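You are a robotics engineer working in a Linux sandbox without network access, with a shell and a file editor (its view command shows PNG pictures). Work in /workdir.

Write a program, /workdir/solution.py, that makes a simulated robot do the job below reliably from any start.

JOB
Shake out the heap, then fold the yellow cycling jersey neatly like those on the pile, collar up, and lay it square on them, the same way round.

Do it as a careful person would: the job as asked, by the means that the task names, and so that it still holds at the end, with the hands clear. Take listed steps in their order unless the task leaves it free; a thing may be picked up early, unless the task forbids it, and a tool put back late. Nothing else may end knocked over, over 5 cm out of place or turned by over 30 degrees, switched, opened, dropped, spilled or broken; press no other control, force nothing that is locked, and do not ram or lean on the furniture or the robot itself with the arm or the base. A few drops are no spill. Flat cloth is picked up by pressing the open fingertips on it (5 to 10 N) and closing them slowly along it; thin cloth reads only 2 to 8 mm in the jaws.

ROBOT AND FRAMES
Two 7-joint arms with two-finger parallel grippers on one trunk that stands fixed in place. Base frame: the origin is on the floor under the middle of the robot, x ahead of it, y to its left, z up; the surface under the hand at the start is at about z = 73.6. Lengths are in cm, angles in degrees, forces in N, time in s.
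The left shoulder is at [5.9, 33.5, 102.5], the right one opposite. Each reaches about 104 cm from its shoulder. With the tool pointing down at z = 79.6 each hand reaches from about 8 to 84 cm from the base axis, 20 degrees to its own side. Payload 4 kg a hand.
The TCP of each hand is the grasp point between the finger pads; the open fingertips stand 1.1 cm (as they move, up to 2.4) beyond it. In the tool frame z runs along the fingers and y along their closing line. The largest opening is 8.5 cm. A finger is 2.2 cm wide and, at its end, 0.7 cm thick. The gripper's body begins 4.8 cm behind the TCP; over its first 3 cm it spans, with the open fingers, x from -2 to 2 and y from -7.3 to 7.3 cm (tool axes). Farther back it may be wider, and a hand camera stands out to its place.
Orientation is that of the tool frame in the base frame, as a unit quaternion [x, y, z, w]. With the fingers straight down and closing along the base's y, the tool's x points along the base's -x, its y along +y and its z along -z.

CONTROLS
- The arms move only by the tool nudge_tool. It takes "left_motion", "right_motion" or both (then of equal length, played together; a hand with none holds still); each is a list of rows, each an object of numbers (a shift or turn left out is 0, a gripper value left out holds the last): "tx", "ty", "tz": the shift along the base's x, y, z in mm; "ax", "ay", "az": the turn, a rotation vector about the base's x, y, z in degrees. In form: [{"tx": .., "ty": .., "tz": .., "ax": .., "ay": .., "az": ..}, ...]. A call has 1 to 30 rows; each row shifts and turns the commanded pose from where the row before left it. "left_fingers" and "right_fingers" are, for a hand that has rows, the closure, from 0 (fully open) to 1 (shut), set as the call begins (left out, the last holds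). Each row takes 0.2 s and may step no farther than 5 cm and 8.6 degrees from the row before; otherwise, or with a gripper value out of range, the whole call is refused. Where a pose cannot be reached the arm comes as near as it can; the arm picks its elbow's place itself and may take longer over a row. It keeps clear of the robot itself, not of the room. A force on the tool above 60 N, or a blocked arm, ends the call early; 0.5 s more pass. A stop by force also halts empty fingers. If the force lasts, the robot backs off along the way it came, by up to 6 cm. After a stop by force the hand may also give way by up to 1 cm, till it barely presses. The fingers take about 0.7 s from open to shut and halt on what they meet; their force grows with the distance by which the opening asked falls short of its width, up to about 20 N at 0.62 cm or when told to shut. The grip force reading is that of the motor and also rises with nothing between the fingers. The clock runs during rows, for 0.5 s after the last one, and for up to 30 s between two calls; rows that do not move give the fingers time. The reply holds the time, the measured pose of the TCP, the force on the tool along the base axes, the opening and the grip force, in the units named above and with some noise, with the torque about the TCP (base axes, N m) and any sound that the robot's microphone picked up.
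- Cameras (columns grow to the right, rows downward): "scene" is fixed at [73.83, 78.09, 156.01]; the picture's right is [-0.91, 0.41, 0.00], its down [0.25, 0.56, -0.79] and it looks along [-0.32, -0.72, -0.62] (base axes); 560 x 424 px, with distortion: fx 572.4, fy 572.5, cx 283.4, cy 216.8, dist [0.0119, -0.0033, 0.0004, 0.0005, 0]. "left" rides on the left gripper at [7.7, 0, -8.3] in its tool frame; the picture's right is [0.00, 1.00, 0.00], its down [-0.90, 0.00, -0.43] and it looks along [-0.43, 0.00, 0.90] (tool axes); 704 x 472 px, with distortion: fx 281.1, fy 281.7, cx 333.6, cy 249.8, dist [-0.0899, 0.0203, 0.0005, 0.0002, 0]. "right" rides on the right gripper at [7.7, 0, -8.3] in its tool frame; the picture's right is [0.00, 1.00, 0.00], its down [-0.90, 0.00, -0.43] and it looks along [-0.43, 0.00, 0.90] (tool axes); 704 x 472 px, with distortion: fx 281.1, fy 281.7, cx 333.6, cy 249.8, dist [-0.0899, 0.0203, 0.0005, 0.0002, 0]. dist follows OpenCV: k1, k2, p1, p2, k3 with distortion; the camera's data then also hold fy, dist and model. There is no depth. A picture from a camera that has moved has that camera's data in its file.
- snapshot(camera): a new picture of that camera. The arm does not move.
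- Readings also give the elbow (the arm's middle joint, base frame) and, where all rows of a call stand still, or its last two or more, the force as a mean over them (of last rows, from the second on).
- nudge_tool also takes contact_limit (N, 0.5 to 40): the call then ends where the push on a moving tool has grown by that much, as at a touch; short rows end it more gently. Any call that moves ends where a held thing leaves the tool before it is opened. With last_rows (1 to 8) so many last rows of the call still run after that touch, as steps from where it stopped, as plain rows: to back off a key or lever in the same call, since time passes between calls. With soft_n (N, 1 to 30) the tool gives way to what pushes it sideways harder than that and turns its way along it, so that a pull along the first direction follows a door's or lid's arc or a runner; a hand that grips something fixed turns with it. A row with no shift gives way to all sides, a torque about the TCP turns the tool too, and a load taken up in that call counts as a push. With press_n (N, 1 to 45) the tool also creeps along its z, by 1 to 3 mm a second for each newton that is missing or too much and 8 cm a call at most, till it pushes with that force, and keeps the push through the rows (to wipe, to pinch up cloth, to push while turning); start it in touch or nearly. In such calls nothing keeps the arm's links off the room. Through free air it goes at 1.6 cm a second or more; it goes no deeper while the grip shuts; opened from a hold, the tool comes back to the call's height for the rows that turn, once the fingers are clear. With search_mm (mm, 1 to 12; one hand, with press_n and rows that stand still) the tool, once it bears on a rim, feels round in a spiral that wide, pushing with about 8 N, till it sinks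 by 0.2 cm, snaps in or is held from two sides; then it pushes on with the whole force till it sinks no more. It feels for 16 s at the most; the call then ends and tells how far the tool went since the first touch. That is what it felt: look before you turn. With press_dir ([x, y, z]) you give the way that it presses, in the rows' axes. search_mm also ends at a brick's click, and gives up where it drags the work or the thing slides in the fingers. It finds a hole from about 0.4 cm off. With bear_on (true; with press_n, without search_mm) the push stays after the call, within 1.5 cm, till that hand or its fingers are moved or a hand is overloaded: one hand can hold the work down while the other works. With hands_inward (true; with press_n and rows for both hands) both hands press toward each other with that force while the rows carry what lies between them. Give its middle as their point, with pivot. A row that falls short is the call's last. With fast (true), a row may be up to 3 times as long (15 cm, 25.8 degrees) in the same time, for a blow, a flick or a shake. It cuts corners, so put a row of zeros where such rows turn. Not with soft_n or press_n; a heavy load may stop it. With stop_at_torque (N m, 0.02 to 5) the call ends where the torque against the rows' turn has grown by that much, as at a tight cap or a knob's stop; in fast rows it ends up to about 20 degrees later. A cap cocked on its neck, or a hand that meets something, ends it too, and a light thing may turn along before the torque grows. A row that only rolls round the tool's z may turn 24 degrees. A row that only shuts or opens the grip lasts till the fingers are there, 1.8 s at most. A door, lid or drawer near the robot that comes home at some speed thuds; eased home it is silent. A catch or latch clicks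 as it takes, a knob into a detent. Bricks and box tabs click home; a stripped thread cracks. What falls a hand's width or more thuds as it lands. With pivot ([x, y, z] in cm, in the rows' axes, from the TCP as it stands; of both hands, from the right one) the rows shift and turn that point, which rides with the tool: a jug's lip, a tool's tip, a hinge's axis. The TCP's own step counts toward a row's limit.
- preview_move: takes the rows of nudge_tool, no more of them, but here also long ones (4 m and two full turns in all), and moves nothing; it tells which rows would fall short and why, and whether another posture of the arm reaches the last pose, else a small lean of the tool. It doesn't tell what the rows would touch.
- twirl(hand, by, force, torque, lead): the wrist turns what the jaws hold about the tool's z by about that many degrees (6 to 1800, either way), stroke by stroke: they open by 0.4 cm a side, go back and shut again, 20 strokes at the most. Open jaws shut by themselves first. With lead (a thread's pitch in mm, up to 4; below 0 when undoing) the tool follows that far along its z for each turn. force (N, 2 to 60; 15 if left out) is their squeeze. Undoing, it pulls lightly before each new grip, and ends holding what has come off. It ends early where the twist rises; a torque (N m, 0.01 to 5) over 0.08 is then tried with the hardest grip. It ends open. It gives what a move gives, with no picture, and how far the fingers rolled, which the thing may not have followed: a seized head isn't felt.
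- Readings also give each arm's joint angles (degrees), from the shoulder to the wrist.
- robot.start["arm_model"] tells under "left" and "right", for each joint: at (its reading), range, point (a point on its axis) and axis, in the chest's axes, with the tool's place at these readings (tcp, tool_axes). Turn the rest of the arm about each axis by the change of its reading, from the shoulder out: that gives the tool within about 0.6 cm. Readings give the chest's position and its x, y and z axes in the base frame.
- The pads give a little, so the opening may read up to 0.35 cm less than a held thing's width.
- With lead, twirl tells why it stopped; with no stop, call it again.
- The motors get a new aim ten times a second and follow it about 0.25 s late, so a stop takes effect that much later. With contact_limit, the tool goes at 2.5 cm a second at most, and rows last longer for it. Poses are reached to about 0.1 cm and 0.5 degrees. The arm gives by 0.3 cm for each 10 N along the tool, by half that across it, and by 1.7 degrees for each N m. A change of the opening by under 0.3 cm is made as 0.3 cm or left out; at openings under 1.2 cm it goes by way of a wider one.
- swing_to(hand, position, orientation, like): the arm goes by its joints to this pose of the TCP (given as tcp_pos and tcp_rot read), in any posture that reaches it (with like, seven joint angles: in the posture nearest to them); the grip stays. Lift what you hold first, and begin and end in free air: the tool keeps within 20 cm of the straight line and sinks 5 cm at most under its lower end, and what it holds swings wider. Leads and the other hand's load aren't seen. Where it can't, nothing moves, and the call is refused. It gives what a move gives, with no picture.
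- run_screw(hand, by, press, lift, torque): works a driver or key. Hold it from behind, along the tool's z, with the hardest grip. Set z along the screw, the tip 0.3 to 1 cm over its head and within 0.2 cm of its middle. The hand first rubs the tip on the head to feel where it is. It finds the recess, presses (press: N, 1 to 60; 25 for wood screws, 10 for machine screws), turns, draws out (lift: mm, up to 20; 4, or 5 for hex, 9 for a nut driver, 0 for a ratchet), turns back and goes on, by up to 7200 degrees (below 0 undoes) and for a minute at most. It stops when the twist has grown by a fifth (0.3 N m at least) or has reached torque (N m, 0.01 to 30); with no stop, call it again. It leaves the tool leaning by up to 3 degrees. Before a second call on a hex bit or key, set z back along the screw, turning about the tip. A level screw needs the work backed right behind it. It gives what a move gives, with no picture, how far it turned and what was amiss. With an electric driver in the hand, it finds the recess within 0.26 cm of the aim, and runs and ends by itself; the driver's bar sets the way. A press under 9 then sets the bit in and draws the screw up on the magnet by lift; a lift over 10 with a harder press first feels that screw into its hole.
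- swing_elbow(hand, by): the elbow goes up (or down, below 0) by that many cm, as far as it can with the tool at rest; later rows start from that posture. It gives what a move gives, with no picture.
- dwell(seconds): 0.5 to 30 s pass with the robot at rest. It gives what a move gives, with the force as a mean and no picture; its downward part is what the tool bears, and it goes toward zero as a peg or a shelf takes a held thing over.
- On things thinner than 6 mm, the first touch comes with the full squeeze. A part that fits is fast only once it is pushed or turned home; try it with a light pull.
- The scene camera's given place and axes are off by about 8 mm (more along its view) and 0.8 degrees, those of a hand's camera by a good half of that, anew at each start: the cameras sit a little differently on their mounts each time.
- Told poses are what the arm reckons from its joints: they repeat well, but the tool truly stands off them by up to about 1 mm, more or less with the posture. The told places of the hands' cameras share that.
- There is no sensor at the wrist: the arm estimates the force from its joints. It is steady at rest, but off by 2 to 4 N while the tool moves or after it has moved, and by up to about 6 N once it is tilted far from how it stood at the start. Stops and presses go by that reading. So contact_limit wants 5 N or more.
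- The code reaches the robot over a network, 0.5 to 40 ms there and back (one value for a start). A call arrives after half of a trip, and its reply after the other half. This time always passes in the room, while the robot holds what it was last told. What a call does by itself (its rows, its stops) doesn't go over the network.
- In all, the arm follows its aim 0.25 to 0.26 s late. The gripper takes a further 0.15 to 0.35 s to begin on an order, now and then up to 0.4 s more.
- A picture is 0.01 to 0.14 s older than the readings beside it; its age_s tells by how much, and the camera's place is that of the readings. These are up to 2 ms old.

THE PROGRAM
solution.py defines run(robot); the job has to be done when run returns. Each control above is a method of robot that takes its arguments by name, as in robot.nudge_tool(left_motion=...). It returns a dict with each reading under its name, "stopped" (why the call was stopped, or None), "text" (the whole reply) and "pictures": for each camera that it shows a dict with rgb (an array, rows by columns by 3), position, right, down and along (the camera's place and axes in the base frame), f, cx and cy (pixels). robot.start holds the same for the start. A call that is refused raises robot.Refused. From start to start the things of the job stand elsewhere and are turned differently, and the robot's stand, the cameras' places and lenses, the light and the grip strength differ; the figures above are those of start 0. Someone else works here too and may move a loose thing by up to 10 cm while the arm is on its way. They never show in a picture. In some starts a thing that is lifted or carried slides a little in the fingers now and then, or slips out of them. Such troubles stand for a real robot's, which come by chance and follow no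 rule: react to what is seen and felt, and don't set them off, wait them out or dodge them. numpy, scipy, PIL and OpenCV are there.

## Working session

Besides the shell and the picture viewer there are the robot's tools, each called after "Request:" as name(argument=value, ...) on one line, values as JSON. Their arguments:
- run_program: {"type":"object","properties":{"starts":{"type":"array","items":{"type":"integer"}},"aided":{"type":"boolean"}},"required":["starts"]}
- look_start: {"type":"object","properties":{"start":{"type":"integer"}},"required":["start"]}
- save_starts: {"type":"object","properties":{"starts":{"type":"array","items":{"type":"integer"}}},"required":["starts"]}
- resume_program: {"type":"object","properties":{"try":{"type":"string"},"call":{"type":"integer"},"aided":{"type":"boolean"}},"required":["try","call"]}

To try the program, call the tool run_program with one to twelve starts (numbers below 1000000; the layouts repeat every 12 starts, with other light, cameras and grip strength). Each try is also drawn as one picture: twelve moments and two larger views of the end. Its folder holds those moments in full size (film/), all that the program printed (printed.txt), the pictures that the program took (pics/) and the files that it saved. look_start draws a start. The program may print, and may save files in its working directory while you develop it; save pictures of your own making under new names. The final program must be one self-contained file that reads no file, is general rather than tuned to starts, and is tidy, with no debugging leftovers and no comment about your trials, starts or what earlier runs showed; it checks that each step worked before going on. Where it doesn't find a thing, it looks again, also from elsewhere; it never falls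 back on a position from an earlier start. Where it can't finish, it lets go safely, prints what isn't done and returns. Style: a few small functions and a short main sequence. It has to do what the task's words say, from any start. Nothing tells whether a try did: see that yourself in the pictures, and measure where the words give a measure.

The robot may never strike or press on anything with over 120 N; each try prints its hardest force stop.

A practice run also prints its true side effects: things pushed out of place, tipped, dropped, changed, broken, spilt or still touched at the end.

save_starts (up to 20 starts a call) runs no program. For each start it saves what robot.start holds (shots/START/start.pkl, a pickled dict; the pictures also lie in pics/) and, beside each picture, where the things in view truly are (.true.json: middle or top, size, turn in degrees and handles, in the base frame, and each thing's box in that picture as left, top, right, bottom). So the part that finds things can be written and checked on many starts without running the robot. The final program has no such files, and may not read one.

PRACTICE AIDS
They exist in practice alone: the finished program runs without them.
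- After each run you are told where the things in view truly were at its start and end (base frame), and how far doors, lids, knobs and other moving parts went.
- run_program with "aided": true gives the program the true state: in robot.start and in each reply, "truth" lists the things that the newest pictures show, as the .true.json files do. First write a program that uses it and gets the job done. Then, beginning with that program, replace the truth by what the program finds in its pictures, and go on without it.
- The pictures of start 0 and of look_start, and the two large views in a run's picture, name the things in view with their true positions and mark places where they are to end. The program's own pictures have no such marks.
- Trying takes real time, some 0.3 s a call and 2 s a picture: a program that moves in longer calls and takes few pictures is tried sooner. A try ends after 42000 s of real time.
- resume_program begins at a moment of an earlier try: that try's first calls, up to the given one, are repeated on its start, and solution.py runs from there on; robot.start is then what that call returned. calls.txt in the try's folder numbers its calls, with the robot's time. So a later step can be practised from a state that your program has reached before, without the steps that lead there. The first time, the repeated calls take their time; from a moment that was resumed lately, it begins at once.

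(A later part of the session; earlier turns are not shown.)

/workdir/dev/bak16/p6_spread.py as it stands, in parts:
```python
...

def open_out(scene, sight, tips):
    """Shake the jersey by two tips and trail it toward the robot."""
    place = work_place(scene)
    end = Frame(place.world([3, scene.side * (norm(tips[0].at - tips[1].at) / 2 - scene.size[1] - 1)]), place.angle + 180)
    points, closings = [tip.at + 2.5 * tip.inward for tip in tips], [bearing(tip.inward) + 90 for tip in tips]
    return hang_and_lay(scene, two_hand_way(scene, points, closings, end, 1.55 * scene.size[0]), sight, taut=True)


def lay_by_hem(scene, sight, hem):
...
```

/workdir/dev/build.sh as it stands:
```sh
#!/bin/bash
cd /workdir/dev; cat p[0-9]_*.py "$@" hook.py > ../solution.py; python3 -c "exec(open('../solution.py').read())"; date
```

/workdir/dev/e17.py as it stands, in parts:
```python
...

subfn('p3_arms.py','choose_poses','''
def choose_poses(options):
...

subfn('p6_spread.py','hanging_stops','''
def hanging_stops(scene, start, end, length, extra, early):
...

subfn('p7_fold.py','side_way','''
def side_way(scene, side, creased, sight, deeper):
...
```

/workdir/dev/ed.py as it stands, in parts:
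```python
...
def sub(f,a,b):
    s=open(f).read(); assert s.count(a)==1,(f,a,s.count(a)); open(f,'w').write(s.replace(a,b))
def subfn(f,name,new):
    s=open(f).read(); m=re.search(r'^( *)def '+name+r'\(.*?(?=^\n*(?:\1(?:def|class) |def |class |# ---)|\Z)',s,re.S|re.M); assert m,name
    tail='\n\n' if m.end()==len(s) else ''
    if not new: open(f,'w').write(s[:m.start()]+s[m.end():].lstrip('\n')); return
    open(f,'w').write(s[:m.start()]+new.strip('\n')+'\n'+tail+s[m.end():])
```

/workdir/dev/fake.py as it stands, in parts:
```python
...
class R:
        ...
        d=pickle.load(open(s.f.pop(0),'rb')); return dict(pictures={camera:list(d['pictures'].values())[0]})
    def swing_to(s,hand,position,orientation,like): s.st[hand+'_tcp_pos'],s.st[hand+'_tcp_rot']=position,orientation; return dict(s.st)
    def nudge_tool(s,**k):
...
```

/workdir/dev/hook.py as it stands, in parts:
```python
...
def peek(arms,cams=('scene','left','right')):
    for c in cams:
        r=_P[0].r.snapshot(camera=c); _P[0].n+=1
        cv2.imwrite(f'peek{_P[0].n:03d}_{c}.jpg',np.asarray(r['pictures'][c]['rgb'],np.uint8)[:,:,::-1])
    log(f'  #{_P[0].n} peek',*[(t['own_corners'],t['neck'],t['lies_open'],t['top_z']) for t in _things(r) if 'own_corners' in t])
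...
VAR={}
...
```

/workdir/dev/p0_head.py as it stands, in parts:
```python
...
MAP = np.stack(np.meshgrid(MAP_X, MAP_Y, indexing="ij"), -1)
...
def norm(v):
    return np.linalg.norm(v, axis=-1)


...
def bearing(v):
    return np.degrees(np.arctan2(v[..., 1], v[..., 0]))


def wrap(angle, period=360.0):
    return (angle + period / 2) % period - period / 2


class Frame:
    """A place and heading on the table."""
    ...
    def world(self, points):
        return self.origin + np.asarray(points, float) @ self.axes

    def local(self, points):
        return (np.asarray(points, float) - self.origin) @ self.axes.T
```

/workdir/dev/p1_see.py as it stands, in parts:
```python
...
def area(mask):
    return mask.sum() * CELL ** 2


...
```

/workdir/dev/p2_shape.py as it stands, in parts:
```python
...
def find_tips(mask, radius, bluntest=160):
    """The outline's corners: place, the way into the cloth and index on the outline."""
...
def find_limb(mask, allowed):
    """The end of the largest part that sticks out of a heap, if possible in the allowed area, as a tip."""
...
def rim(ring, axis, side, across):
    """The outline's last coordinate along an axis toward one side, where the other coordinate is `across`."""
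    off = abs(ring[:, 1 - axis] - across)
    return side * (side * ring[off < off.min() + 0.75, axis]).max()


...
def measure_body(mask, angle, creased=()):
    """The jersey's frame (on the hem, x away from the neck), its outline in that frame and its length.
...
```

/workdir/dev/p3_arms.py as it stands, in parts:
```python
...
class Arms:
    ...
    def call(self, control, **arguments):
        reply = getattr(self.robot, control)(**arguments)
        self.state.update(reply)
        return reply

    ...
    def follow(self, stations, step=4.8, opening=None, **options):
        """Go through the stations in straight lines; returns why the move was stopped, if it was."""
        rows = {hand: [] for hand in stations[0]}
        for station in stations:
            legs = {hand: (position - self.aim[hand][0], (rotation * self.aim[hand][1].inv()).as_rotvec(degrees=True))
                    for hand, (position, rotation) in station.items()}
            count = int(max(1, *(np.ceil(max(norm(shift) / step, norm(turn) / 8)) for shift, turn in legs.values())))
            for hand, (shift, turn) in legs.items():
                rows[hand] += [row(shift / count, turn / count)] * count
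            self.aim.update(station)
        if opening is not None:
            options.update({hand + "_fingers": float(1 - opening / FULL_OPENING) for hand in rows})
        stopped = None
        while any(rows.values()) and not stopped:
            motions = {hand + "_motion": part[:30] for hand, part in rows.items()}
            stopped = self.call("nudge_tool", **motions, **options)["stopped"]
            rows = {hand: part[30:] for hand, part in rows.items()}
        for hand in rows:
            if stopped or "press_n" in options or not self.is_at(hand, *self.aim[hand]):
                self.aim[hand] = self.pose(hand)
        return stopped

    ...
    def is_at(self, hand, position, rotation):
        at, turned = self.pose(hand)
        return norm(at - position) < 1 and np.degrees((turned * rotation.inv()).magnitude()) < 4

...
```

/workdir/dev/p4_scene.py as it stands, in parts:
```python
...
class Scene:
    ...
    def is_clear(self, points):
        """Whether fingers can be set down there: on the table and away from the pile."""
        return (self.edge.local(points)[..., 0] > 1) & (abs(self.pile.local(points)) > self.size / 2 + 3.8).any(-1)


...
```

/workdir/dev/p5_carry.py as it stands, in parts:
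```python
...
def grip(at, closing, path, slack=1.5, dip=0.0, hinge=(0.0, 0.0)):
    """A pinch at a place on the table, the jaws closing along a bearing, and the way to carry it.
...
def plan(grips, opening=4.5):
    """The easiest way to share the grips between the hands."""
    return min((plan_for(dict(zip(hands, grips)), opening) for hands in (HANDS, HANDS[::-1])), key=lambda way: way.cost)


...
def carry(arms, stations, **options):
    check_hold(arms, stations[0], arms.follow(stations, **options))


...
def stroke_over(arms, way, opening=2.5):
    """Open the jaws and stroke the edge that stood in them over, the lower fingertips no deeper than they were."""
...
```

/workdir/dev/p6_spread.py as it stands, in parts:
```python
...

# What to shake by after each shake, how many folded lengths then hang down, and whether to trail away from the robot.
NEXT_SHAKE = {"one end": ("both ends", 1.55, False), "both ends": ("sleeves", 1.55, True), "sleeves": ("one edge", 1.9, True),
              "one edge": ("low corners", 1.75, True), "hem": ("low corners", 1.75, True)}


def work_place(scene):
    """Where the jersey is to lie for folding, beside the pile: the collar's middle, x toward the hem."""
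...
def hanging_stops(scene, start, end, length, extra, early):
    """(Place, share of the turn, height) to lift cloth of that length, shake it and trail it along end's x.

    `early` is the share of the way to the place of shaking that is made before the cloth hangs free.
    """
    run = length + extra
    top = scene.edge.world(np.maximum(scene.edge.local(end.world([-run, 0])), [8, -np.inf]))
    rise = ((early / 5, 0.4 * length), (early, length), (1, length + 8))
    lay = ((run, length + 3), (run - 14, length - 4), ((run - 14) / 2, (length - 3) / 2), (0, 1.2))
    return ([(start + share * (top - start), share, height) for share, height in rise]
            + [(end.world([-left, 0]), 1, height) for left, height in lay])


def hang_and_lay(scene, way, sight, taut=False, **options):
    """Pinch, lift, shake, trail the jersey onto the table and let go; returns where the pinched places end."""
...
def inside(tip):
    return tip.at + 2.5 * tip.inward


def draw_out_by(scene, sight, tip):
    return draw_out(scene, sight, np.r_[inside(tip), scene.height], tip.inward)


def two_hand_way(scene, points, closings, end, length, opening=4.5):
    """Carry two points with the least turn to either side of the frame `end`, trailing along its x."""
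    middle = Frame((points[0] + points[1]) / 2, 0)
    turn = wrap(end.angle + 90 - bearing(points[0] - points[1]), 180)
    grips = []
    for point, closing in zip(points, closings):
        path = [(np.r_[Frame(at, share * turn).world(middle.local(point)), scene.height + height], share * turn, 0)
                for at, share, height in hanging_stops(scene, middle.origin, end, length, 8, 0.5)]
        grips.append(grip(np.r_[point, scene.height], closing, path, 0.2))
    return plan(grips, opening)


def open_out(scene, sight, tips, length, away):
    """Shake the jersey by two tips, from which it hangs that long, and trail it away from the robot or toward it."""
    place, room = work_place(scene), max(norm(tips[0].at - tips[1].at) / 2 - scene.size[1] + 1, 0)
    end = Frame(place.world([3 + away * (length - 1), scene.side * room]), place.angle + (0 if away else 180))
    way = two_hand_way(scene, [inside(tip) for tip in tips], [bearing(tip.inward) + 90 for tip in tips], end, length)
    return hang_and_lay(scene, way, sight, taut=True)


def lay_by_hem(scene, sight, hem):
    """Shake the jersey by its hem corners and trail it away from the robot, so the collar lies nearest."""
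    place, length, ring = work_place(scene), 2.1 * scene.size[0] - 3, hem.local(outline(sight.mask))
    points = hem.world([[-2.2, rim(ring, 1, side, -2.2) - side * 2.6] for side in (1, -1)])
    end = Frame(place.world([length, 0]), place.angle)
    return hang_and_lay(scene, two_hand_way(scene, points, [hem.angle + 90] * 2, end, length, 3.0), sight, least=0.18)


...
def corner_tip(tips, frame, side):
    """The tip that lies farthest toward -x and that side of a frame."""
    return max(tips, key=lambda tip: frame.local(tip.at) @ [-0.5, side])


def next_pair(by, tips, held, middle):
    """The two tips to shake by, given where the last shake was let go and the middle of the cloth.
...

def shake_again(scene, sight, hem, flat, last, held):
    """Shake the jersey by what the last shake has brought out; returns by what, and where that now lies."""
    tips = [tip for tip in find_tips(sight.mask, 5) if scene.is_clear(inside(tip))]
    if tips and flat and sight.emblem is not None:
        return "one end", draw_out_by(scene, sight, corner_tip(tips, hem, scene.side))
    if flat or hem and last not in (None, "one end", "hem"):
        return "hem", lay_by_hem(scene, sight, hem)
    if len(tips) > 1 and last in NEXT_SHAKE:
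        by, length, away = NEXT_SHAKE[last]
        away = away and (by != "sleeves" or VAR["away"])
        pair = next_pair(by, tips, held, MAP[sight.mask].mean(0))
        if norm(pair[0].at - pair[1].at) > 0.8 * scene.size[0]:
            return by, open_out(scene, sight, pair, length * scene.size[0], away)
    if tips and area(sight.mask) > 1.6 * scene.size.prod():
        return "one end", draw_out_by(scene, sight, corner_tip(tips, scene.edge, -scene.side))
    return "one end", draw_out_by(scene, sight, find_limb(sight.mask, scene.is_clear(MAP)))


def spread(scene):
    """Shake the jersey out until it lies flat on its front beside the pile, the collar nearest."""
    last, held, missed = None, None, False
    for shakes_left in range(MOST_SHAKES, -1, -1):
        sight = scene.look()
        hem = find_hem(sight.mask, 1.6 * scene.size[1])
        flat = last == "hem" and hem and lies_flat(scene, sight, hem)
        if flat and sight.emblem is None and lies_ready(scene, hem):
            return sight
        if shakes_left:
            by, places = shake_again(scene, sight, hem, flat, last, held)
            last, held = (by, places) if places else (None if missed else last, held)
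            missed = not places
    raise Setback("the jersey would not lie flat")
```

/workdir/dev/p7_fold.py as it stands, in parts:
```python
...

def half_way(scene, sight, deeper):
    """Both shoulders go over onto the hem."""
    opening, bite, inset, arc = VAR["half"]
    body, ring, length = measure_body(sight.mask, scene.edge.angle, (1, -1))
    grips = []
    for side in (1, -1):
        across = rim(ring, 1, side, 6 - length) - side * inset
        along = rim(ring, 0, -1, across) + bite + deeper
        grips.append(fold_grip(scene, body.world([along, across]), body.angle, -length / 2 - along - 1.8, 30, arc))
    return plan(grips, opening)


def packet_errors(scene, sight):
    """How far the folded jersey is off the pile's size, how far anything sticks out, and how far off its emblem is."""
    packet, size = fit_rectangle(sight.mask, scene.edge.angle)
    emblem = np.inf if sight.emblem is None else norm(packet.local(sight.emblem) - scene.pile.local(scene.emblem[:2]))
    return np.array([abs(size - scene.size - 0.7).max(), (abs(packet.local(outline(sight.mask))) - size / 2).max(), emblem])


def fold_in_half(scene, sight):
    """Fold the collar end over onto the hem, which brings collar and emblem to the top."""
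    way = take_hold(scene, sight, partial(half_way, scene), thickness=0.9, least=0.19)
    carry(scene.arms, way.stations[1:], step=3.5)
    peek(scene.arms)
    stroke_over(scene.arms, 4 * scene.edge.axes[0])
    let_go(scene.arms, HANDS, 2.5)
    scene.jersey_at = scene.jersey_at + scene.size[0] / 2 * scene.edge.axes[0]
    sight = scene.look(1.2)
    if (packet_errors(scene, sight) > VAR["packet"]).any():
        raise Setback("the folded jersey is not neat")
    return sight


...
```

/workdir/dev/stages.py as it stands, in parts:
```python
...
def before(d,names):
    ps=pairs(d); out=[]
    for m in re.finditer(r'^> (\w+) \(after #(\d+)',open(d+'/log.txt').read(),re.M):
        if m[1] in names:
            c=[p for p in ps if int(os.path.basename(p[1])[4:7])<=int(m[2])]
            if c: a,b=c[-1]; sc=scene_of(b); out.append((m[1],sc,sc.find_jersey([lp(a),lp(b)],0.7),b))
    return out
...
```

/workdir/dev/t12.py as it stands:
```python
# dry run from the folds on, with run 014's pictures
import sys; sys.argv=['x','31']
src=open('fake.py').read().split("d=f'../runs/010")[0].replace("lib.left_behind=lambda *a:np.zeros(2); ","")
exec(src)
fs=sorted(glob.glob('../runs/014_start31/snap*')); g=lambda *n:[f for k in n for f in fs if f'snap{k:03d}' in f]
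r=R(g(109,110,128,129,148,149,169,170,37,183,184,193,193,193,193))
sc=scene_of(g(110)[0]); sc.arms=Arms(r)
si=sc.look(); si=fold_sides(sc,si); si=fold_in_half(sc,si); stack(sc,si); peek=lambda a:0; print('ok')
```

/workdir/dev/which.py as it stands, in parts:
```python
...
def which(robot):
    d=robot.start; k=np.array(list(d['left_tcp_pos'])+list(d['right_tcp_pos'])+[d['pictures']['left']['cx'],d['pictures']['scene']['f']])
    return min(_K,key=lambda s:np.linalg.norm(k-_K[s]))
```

View /workdir/tmp/b.png

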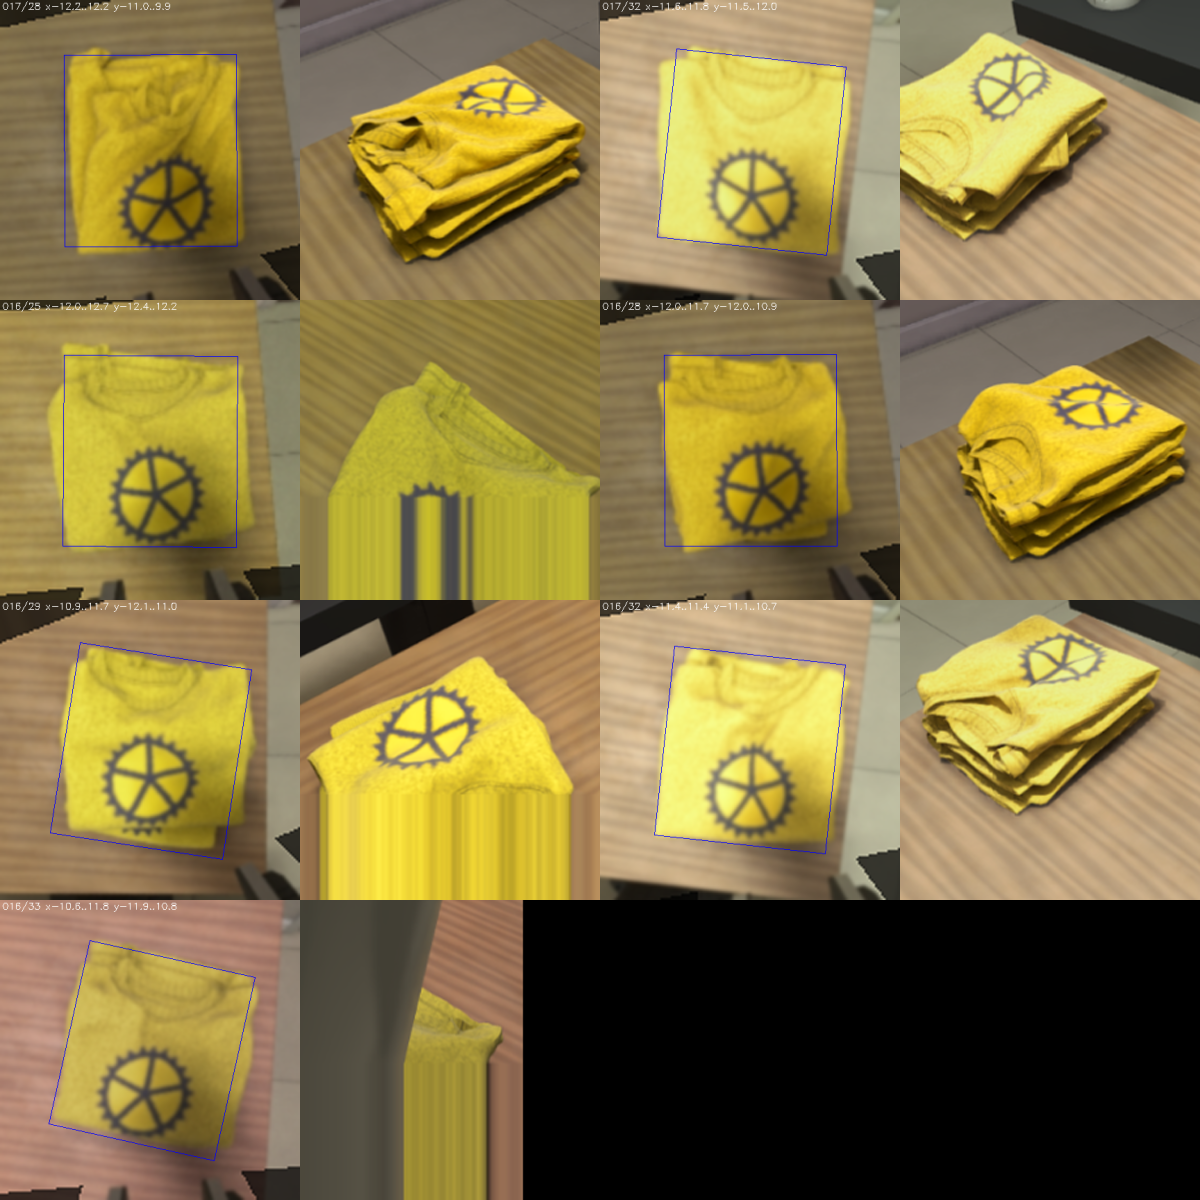

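View /workdir/tmp/a.png

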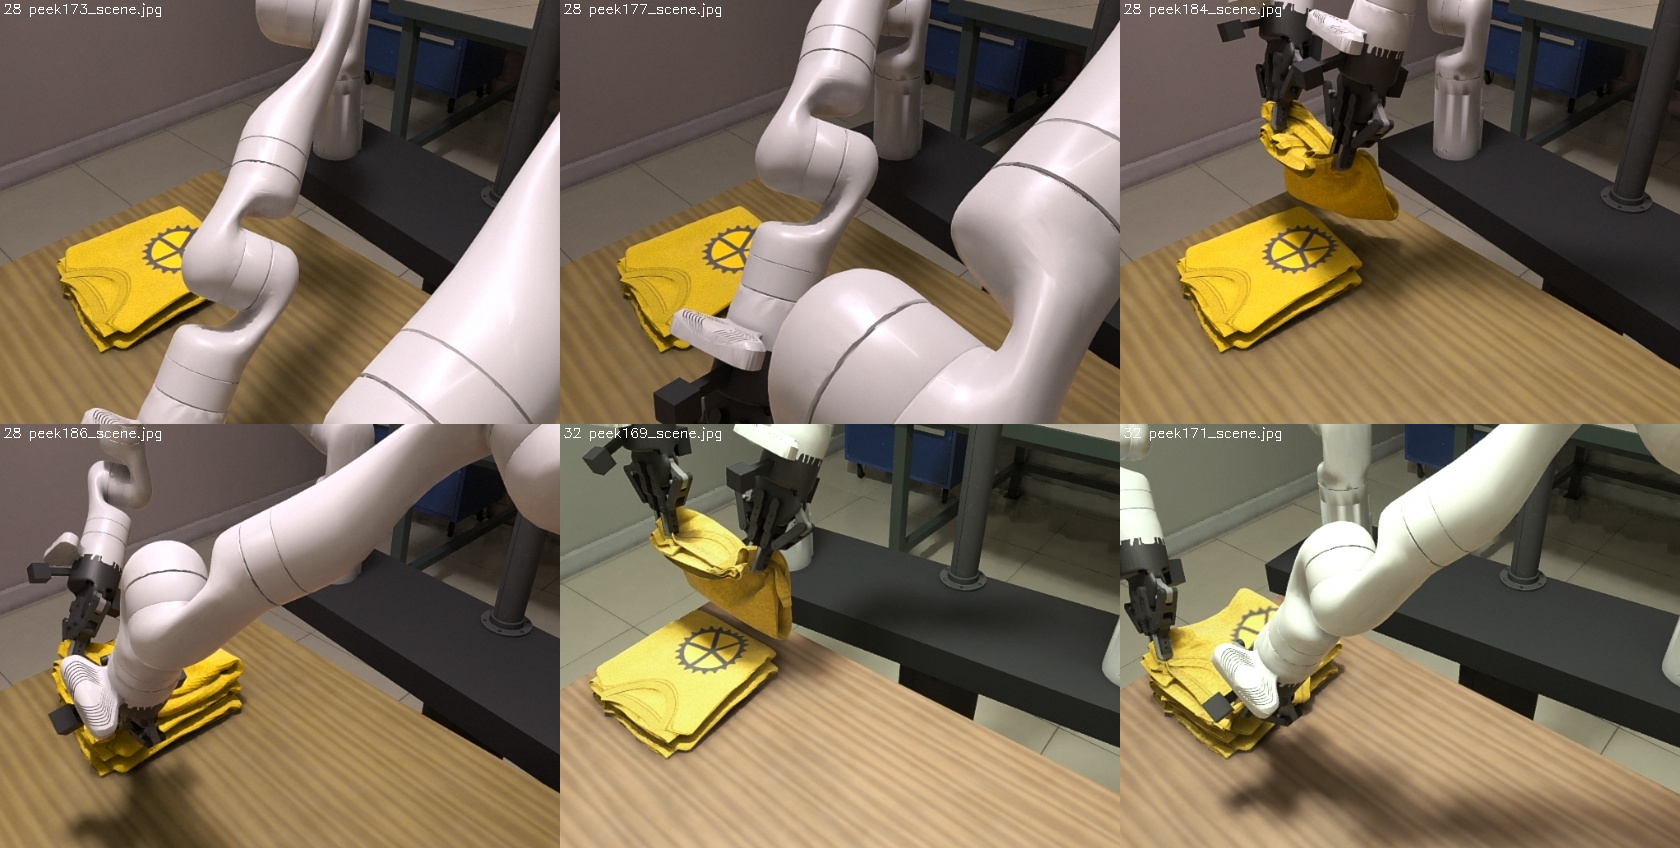

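```bash
cd /workdir/dev; C=8 K=0.62 python3 lks.py 017 35:0:165 31:0:90 32:0:86 31:250:313 30:195:254 2>/dev/null; python3 t7.py 017 0 2>/dev/null | tail -4;  python3 t7.py 017 1 2>/dev/null | tail -4; cat t7.py; C=8 K=0.62 python3 lks.py 017 35:0:165 31:0:90 32:0:86 31:250:313 30:195:254 2>/dev/null
```

```text
28 1 (0.72, 0.7) err [2.2 1.7 0.8 0.5 0.1] shift [0.4 1.1] | l [-1.7 16.2] z0=[10  1] z1=[16 37] yaw=0 | r [-34.5  21.1] z0=[44 15] z1=[29 43] yaw=10
28 -1 (0.72, 0.7) err [1.5 1.2 0.7 1.1 0.8] shift [1.8 1.5] | l [ -3.2 -19.6] z0=[28  6] z1=[ 31 -36] yaw=-0 | r [-34.7 -21.7] z0=[5 1] z1=[ 28 -17] yaw=-0
32 1 (0.72, 0.7) err [2.2 1.7 1.2 0.3 0.1] shift [1.6 0.3] | l [-2.3 17. ] z0=[10 -1] z1=[27 32] yaw=0 | r [-34.7  20.2] z0=[39 10] z1=[34 38] yaw=20
32 -1 (0.72, 0.7) err [1.4 1.6 1.6 1.1 1. ] shift [1.6 0.9] | r [ -3.  -18.2] z0=[15 -1] z1=[ 38 -11] yaw=-0 | l [-34.5 -19.7] z0=[5 0] z1=[  0 -42] yaw=-0
25 1 (0.72, 0.7) err [2.2 2.2 0.9 1.  1.1] shift [1.6 1. ] | l [-1.5 15.6] z0=[19  2] z1=[25 40] yaw=0 | r [-34.4  19.9] z0=[15  1] z1=[10 46] yaw=0
25 -1 (0.72, 0.7) err [1.4 1.6 1.8 1.2 0.8] shift [ 1.7 -0.1] | l [ -2.7 -18.2] z0=[28  4] z1=[ 30 -39] yaw=0 | r [-34.1 -21.5] z0=[0 0] z1=[ 11 -28] yaw=0
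from lib import *
import lib,re
from looks import pairs
run=sys.argv[1]
for d in sorted(glob.glob(f'../runs/{run}_start*'))[int(sys.argv[2])::2]:
    txt=open(d+'/log.txt').read(); lib.VAR=eval(re.search(r'VAR (.*)',txt)[1])
    ps=[p for p in pairs(d) if lp(p[0]).position[2]>110]; n=lambda p:int(os.path.basename(p[1])[4:7])
    side=-1
    for m in re.finditer(r'^> (side_way|put_down) \(after #(\d+)',txt,re.M):
        if m[1]=='put_down': side=-1; continue
        k=int(m[2]); side=-side; cr=[] if side>0 else [1]
        i=[n(p) for p in ps].index(k); sc=scene_of(ps[i][1])
        if i+1>=len(ps): continue
        a,b=[sc.find_jersey([lp(f) for f in p],.7) for p in ps[i:i+2]]
        ta,tb=[[t for t in pickle.load(open(p[1],'rb'))['truth'] if 'neck' in t][0] for p in ps[i:i+2]]
        body,ring,L=measure_body(a.mask,sc.edge.angle,cr); way=side_way(sc,side,cr,a,0); r2=body.local(outline(b.mask))
        e=[side*rim(r2,1,side,x)-sc.size[1]/2 for x in (-2.5,-12,-24,-34,6-L)]
        mv=[side*(body.local(q(tb)[:2])-body.local(q(ta)[:2]))[1] for q in (lambda t:t['own_corners'][side>0],lambda t:t['neck'])]
        print(d[-2:],side,lib.VAR['sleeve'],'err',np.round(e,1),'shift',np.round(mv,1),*[f"| {h[0]} {body.local(x.at[:2]).round(1)} z0={(way.stations[0][h][1].apply(UP)[:2]*57).round().astype(int)} z1={(way.stations[-1][h][1].apply(UP)[:2]*57).round().astype(int)} yaw={wrap(bearing(way.stations[0][h][1].apply([1,0,0]))-body.angle):.0f}" for h,x in way.holds.items()])
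```

View /workdir/tmp/a.png

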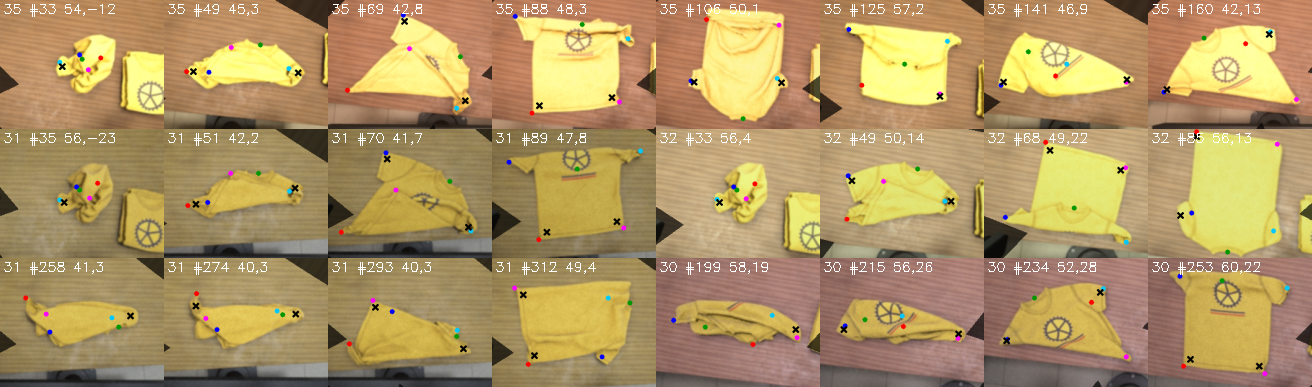

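```bash
cd /workdir/dev; cat > e18.py <<'E'
from ed import *
sub('p3_arms.py','''        for hand in rows:
            if stopped or "press_n" in options or not self.is_at(hand, *self.aim[hand]):
''','''        aim_lost = stopped or "press_n" in options
        if not aim_lost and not all(self.is_at(hand, *self.aim[hand]) for hand in rows):
            self.call("dwell", seconds=1.5)
        for hand in rows:
            if aim_lost or not self.is_at(hand, *self.aim[hand]):
''')
sub('p6_spread.py','''# What to shake by after each shake, how many folded lengths then hang down, and whether to trail away from the robot.
NEXT_SHAKE = {"one end": ("both ends", 1.55, False), "both ends": ("sleeves", 1.55, True), "sleeves": ("one edge", 1.9, True),
              "one edge": ("low corners", 1.75, True), "hem": ("low corners", 1.75, True)}
''','''NEXT_SHAKE = {"one end": "both ends", "both ends": "sleeves", "sleeves": "one edge", "one edge": "low corners",
              "hem": "low corners"}
''')
sub('p6_spread.py','(length - 3) / 2), (0, 1.2))','(length - 3) / 2), (2, 3.2), (0.8, 2), (0, 1.2))')
subfn('p6_spread.py','open_out','''
def open_out(scene, sight, tips):
    """Shake the jersey by two tips and trail it toward the robot."""
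    place, room = work_place(scene), max(norm(tips[0].at - tips[1].at) / 2 - scene.size[1], 0)
    end = Frame(place.world([3, scene.side * room]), place.angle + 180)
    points, closings = [inside(tip) for tip in tips], [bearing(tip.inward) + 90 for tip in tips]
    return hang_and_lay(scene, two_hand_way(scene, points, closings, end, 1.55 * scene.size[0]), sight, taut=True)
''')
subfn('p6_spread.py','shake_again','''
def shake_again(scene, sight, hem, flat, last, held):
    """Shake the jersey by what the last shake has brought out; returns by what, and where that now lies."""
    tips = [tip for tip in find_tips(sight.mask, 5) if scene.is_clear(inside(tip))]
    if tips and flat and sight.emblem is not None:
        return "one end", draw_out_by(scene, sight, corner_tip(tips, hem, scene.side))
    if flat or hem and last not in (None, "one end", "hem") and abs(wrap(hem.angle - scene.edge.angle)) < 115:
        return "hem", lay_by_hem(scene, sight, hem)
    if len(tips) > 1 and last in NEXT_SHAKE:
        pair = next_pair(NEXT_SHAKE[last], tips, held, MAP[sight.mask].mean(0))
        if norm(pair[0].at - pair[1].at) > 0.8 * scene.size[0]:
            return NEXT_SHAKE[last], open_out(scene, sight, pair)
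    if tips and area(sight.mask) > 1.6 * scene.size.prod():
        return "one end", draw_out_by(scene, sight, corner_tip(tips, scene.edge, -scene.side))
    return "one end", draw_out_by(scene, sight, find_limb(sight.mask, scene.is_clear(MAP)))
''')
subfn('p6_spread.py','two_hand_way','''
def two_hand_way(scene, points, closings, end, length, opening=4.5, period=180):
    """Carry two points to either side of the frame `end`, trailing along its x; period 360 puts the first on its left."""
    middle = Frame((points[0] + points[1]) / 2, 0)
    turn = wrap(end.angle + 90 - bearing(points[0] - points[1]), period)
    grips = []
    for point, closing in zip(points, closings):
        path = [(np.r_[Frame(at, share * turn).world(middle.local(point)), scene.height + height], share * turn, 0)
                for at, share, height in hanging_stops(scene, middle.origin, end, length, 8, 0.5)]
        grips.append(grip(np.r_[point, scene.height], closing, path, 0.2))
    return plan(grips, opening)
''')
sub('p6_spread.py','end, length, 3.0), sight','end, length, 3.0, 360), sight')
subfn('p7_fold.py','half_way','''
def half_way(scene, sight, deeper):
    """Both shoulders go over onto the hem."""
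    opening, bite, inset, arc, slant, tilt = VAR["half"]
    body, ring, length = measure_body(sight.mask, scene.edge.angle, (1, -1))
    grips = []
    for side in (1, -1):
        across = rim(ring, 1, side, 6 - length) - side * inset
        along = rim(ring, 0, -1, across) + bite + deeper
        run = -length - 2 * along - 3.6
        if arc:
            stops = [(run / 2 * (1 - np.cos(np.pi * s)), arc * run / 2 * np.sin(np.pi * s) + 2.3 * s ** 0.5, s) for s in np.linspace(0, 1, 7)[1:]]
        else:
            run -= 0.34 * length
            stops = [(share * run, up * length + 2.3, s) for share, up, s in
                     ((0.1, 0.12, 0.3), (0, 0.44, 0.5), (0.25, 0.26, 0.6), (0.6, 0.17, 0.75), (0.88, 0.08, 0.9), (1, 0, 1))]
        path = [(np.r_[body.world([along + on, across]), scene.height + height], 2 * side * slant * share,
                 -tilt * share ** 2 * body.axes[0]) for on, height, share in stops]
        grips.append(grip(np.r_[body.world([along, across]), scene.height], body.angle - side * slant, path, hinge=body.axes[1]))
    return plan(grips, opening)
''')
sub('p7_fold.py','''    stroke_over(scene.arms, 4 * scene.edge.axes[0])
''','''    if VAR["stroke"]:
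        stroke_over(scene.arms, VAR["stroke"] * scene.edge.axes[0])
''')
sub('p7_fold.py','''    carry(scene.arms, way.stations[1:], step=3.5)
''','''    carry(scene.arms, way.stations[1:5], step=3.5)
    peek(scene.arms)
    carry(scene.arms, way.stations[5:], step=3.5)
''')
E
python3 e18.py; sed -i 's/range(MOST_SHAKES, -1, -1)/range(VAR.get("shakes", MOST_SHAKES), -1, -1)/' p6_spread.py; cat > v.py <<'E'
def variant(robot):
    i=which(robot)%12
    A,B,C,D=(3.6,2.0,1.7,0.5,25,30),(3.6,2.0,1.9,0.33,0,30),(3.6,2.0,1.9,0,0,45),(3.6,2.0,1.7,0,25,45)
    half,stroke=[(C,4),(A,4),(D,4),(C,4),(A,4),(D,4),(B,6),(C,0),(B,6),(D,0),(A,4),(D,3)][i]
    return dict(attempts=1,shakes=6,crease=3.2,packet=[3,2.4,4],pile=[2.2,2.8],half=half,stroke=stroke,
      sleeve=[(0.72,0.7),(0.75,0.55)][i in(0,2,3,6,7,11)],
      stack=[(6,0.7,4.5,7),(6,0.7,5,7)][i%2],
      lay=[((1.1,1.3),(1.1,1.05),(0.8,0.8),(0.5,0.53),(0.24,0.28),(0,0.06)),
           ((1.1,1.3),(1.1,1.05),(0.85,0.8),(0.58,0.52),(0.3,0.25),(0.12,0.1),(0,0.06)),
           ((1.15,1.3),(1.15,1.1),(0.85,0.85),(0.5,0.6),(0.2,0.3),(0,0.06))][i%3])
E
cat > t20.py <<'E'
# half-fold plans on recorded strips
import sys; sys.argv=['x','31']
exec(open('fake.py').read().split("class R:")[0])
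from stages import before
for s in (25,28,29,30,31,33):
    for n,sc,si,f in before(f'../runs/016_start{s}',['fold_in_half']):
        for h in ((3.6,2.0,1.7,0.5,25,30),(3.6,2.0,1.7,0,25,45)):
            lib.VAR['half']=h; print(s,h,end=' '); lib.half_way(sc,si,0)
E
python3 t20.py 2>&1 | cut -c1-150; python3 fake.py 14 2>&1 | grep -v "^     " | head -12;  python3 t12.py | tail -2
```

```text
25 (3.6, 2.0, 1.7, 0.5, 25, 30) half_way
  cost 53 {'left': [35.5, 17.6], 'right': [36.9, -0.8]} gap [14, 13, 13, 13, 15, 16, 18]
      l [35, 18, 76] z=[0, 0] yaw=72 d=34 | r [37, -1, 76] z=[0, 0] yaw=122 d=45 |
      l [71, 22, 79] z=[0, -6] yaw=122 d=66 | r [73, 3, 79] z=[12, 17] yaw=73 d=67 |
25 (3.6, 2.0, 1.7, 0, 25, 45) half_way
  cost 47 {'left': [35.5, 17.6], 'right': [36.9, -0.8]} gap [14, 13, 13, 13, 13, 15, 15]
      l [35, 18, 76] z=[0, 0] yaw=72 d=34 | r [37, -1, 76] z=[0, 0] yaw=122 d=45 |
      l [56, 20, 78] z=[-28, -6] yaw=119 d=67 | r [58, 1, 79] z=[-12, 6] yaw=71 d=67 |
28 (3.6, 2.0, 1.7, 0.5, 25, 30) half_way
  cost 74 {'left': [36.2, 26.6], 'right': [38.0, 10.1]} gap [13, 13, 13, 14, 16, 18, 17]
      l [36, 27, 76] z=[-3, -9] yaw=72 d=32 | r [38, 10, 76] z=[0, 0] yaw=122 d=54 |
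      l [74, 31, 78] z=[0, -6] yaw=123 d=68 | r [75, 14, 78] z=[23, 23] yaw=77 d=67 |
28 (3.6, 2.0, 1.7, 0, 25, 45) half_way
  cost 63 {'left': [36.2, 26.6], 'right': [38.0, 10.1]} gap [13, 13, 13, 13, 14, 15, 17]
      l [36, 27, 76] z=[-3, -9] yaw=72 d=32 | r [38, 10, 76] z=[0, 0] yaw=122 d=54 |
      l [59, 29, 78] z=[-28, -11] yaw=121 d=68 | r [60, 12, 78] z=[-6, 18] yaw=71 d=68 |
29 (3.6, 2.0, 1.7, 0.5, 25, 30) half_way
  cost 68 {'left': [36.5, 31.1], 'right': [37.6, 13.1]} gap [13, 13, 14, 15, 18, 18, 17]
      l [37, 31, 77] z=[0, 0] yaw=68 d=31 | r [38, 13, 77] z=[0, 0] yaw=118 d=57 |
      l [74, 33, 79] z=[0, 0] yaw=118 d=68 | r [74, 15, 79] z=[23, 17] yaw=72 d=68 |
29 (3.6, 2.0, 1.7, 0, 25, 45) half_way
  cost 56 {'left': [36.5, 31.1], 'right': [37.6, 13.1]} gap [13, 14, 14, 14, 15, 15, 18]
      l [37, 31, 77] z=[0, 0] yaw=68 d=31 | r [38, 13, 77] z=[0, 0] yaw=118 d=57 |
      l [59, 33, 79] z=[-28, -6] yaw=116 d=68 | r [59, 14, 79] z=[-6, 18] yaw=67 d=68 |
30 (3.6, 2.0, 1.7, 0.5, 25, 30) half_way
  cost 60 {'left': [41.3, 29.2], 'right': [40.3, 11.3]} gap [13, 13, 14, 14, 16, 17, 18]
      l [41, 29, 76] z=[0, 0] yaw=62 d=36 | r [40, 11, 76] z=[0, 0] yaw=112 d=57 |
      l [77, 27, 78] z=[12, 0] yaw=111 d=66 | r [76, 8, 78] z=[17, 23] yaw=63 d=67 |
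30 (3.6, 2.0, 1.7, 0, 25, 45) half_way
  cost 49 {'left': [41.3, 29.2], 'right': [40.3, 11.3]} gap [13, 14, 14, 14, 15, 15, 17]
      l [41, 29, 76] z=[0, 0] yaw=62 d=36 | r [40, 11, 76] z=[0, 0] yaw=112 d=57 |
      l [62, 28, 78] z=[-18, 0] yaw=111 d=67 | r [61, 9, 78] z=[-6, 18] yaw=60 d=67 |
31 (3.6, 2.0, 1.7, 0.5, 25, 30) half_way
  cost 48 {'left': [27.9, 5.3], 'right': [29.1, -11.2]} gap [13, 13, 13, 13, 13, 14, 17]
      l [28, 5, 77] z=[-3, -9] yaw=-108 d=34 | r [29, -11, 77] z=[0, 0] yaw=-58 d=33 |
      l [65, 10, 79] z=[-12, -17] yaw=-57 d=67 | r [67, -7, 79] z=[-6, 12] yaw=-109 d=68 |
31 (3.6, 2.0, 1.7, 0, 25, 45) half_way
  cost 43 {'left': [27.9, 5.3], 'right': [29.1, -11.2]} gap [13, 13, 13, 13, 13, 13, 14]
      l [28, 5, 77] z=[-3, -9] yaw=-108 d=34 | r [29, -11, 77] z=[0, 0] yaw=-58 d=33 |
      l [50, 8, 79] z=[-38, -11] yaw=-63 d=68 | r [52, -9, 79] z=[-28, 0] yaw=-106 d=67 |
33 (3.6, 2.0, 1.7, 0.5, 25, 30) half_way
  cost 47 {'left': [35.8, 16.8], 'right': [34.3, -1.4]} gap [14, 13, 13, 14, 14, 18, 16]
      l [36, 17, 77] z=[0, 0] yaw=64 d=35 | r [34, -1, 77] z=[0, 0] yaw=114 d=43 |
      l [70, 16, 80] z=[0, 0] yaw=114 d=67 | r [71, -2, 79] z=[6, 12] yaw=64 d=67 |
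33 (3.6, 2.0, 1.7, 0, 25, 45) half_way
  cost 35 {'left': [35.8, 16.8], 'right': [34.3, -1.4]} gap [14, 13, 13, 14, 13, 14, 16]
      l [36, 17, 77] z=[0, 0] yaw=64 d=35 | r [34, -1, 77] z=[0, 0] yaw=114 d=43 |
      l [56, 17, 79] z=[-28, 0] yaw=111 d=67 | r [56, -2, 79] z=[-23, 12] yaw=64 d=68 |
Traceback (most recent call last):
  File "/workdir/dev/fake.py", line 41, in <module>
    lib.run(R(fs[:10]+[fs[9]]+[f for p in L for f in p]))
    ~~~~~~~^^^^^^^^^^^^^^^^^^^^^^^^^^^^^^^^^^^^^^^^^^^^^^
  File "/workdir/dev/p8_main.py", line 53, in run
    scene.survey()
    ~~~~~~~~~~~~^^
  File "/workdir/dev/p4_scene.py", line 38, in survey
    self.feel_table()
    ~~~~~~~~~~~~~~~^^
  File "/workdir/dev/p4_scene.py", line 73, in feel_table
    self.arms.follow([{hand: (np.r_[spot, self.height - 3], rotation)}], contact_limit=6)
ok
```

```bash
cd /workdir/dev; sed -i 's/^    def swing_to(s,hand/    def dwell(s,seconds): return dict(s.st)\n&/' fake.py; python3 fake.py 14 2>&1 | grep -v "^     " | head -12; ./build.sh which.py v.py
```

```text
draw_out
  cost 54 {'left': [64.1, -5.7]} gap 
open_out
  cost 62 {'left': [64.0, 23.3], 'right': [58.9, -21.4]} gap [43, 43, 43, 43, 44, 43, 43, 43, 43, 43]
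open_out
  cost 83 {'left': [74.8, 8.0], 'right': [43.4, -21.4]} gap [34, 35, 36, 39, 41, 38, 38, 38, 38, 38]
lay_by_hem
  cost 52 {'left': [76.7, 11.4], 'right': [69.1, -17.5]} gap [30, 32, 33, 32, 31, 30, 30, 32, 31, 32]
lies_flat
  = 1.0
side_way
  cost 76 {'left': [83.6, 15.8], 'right': [56.7, 21.3]} gap [13, 13, 14, 13, 14, 13, 14]
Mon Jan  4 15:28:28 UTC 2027
```

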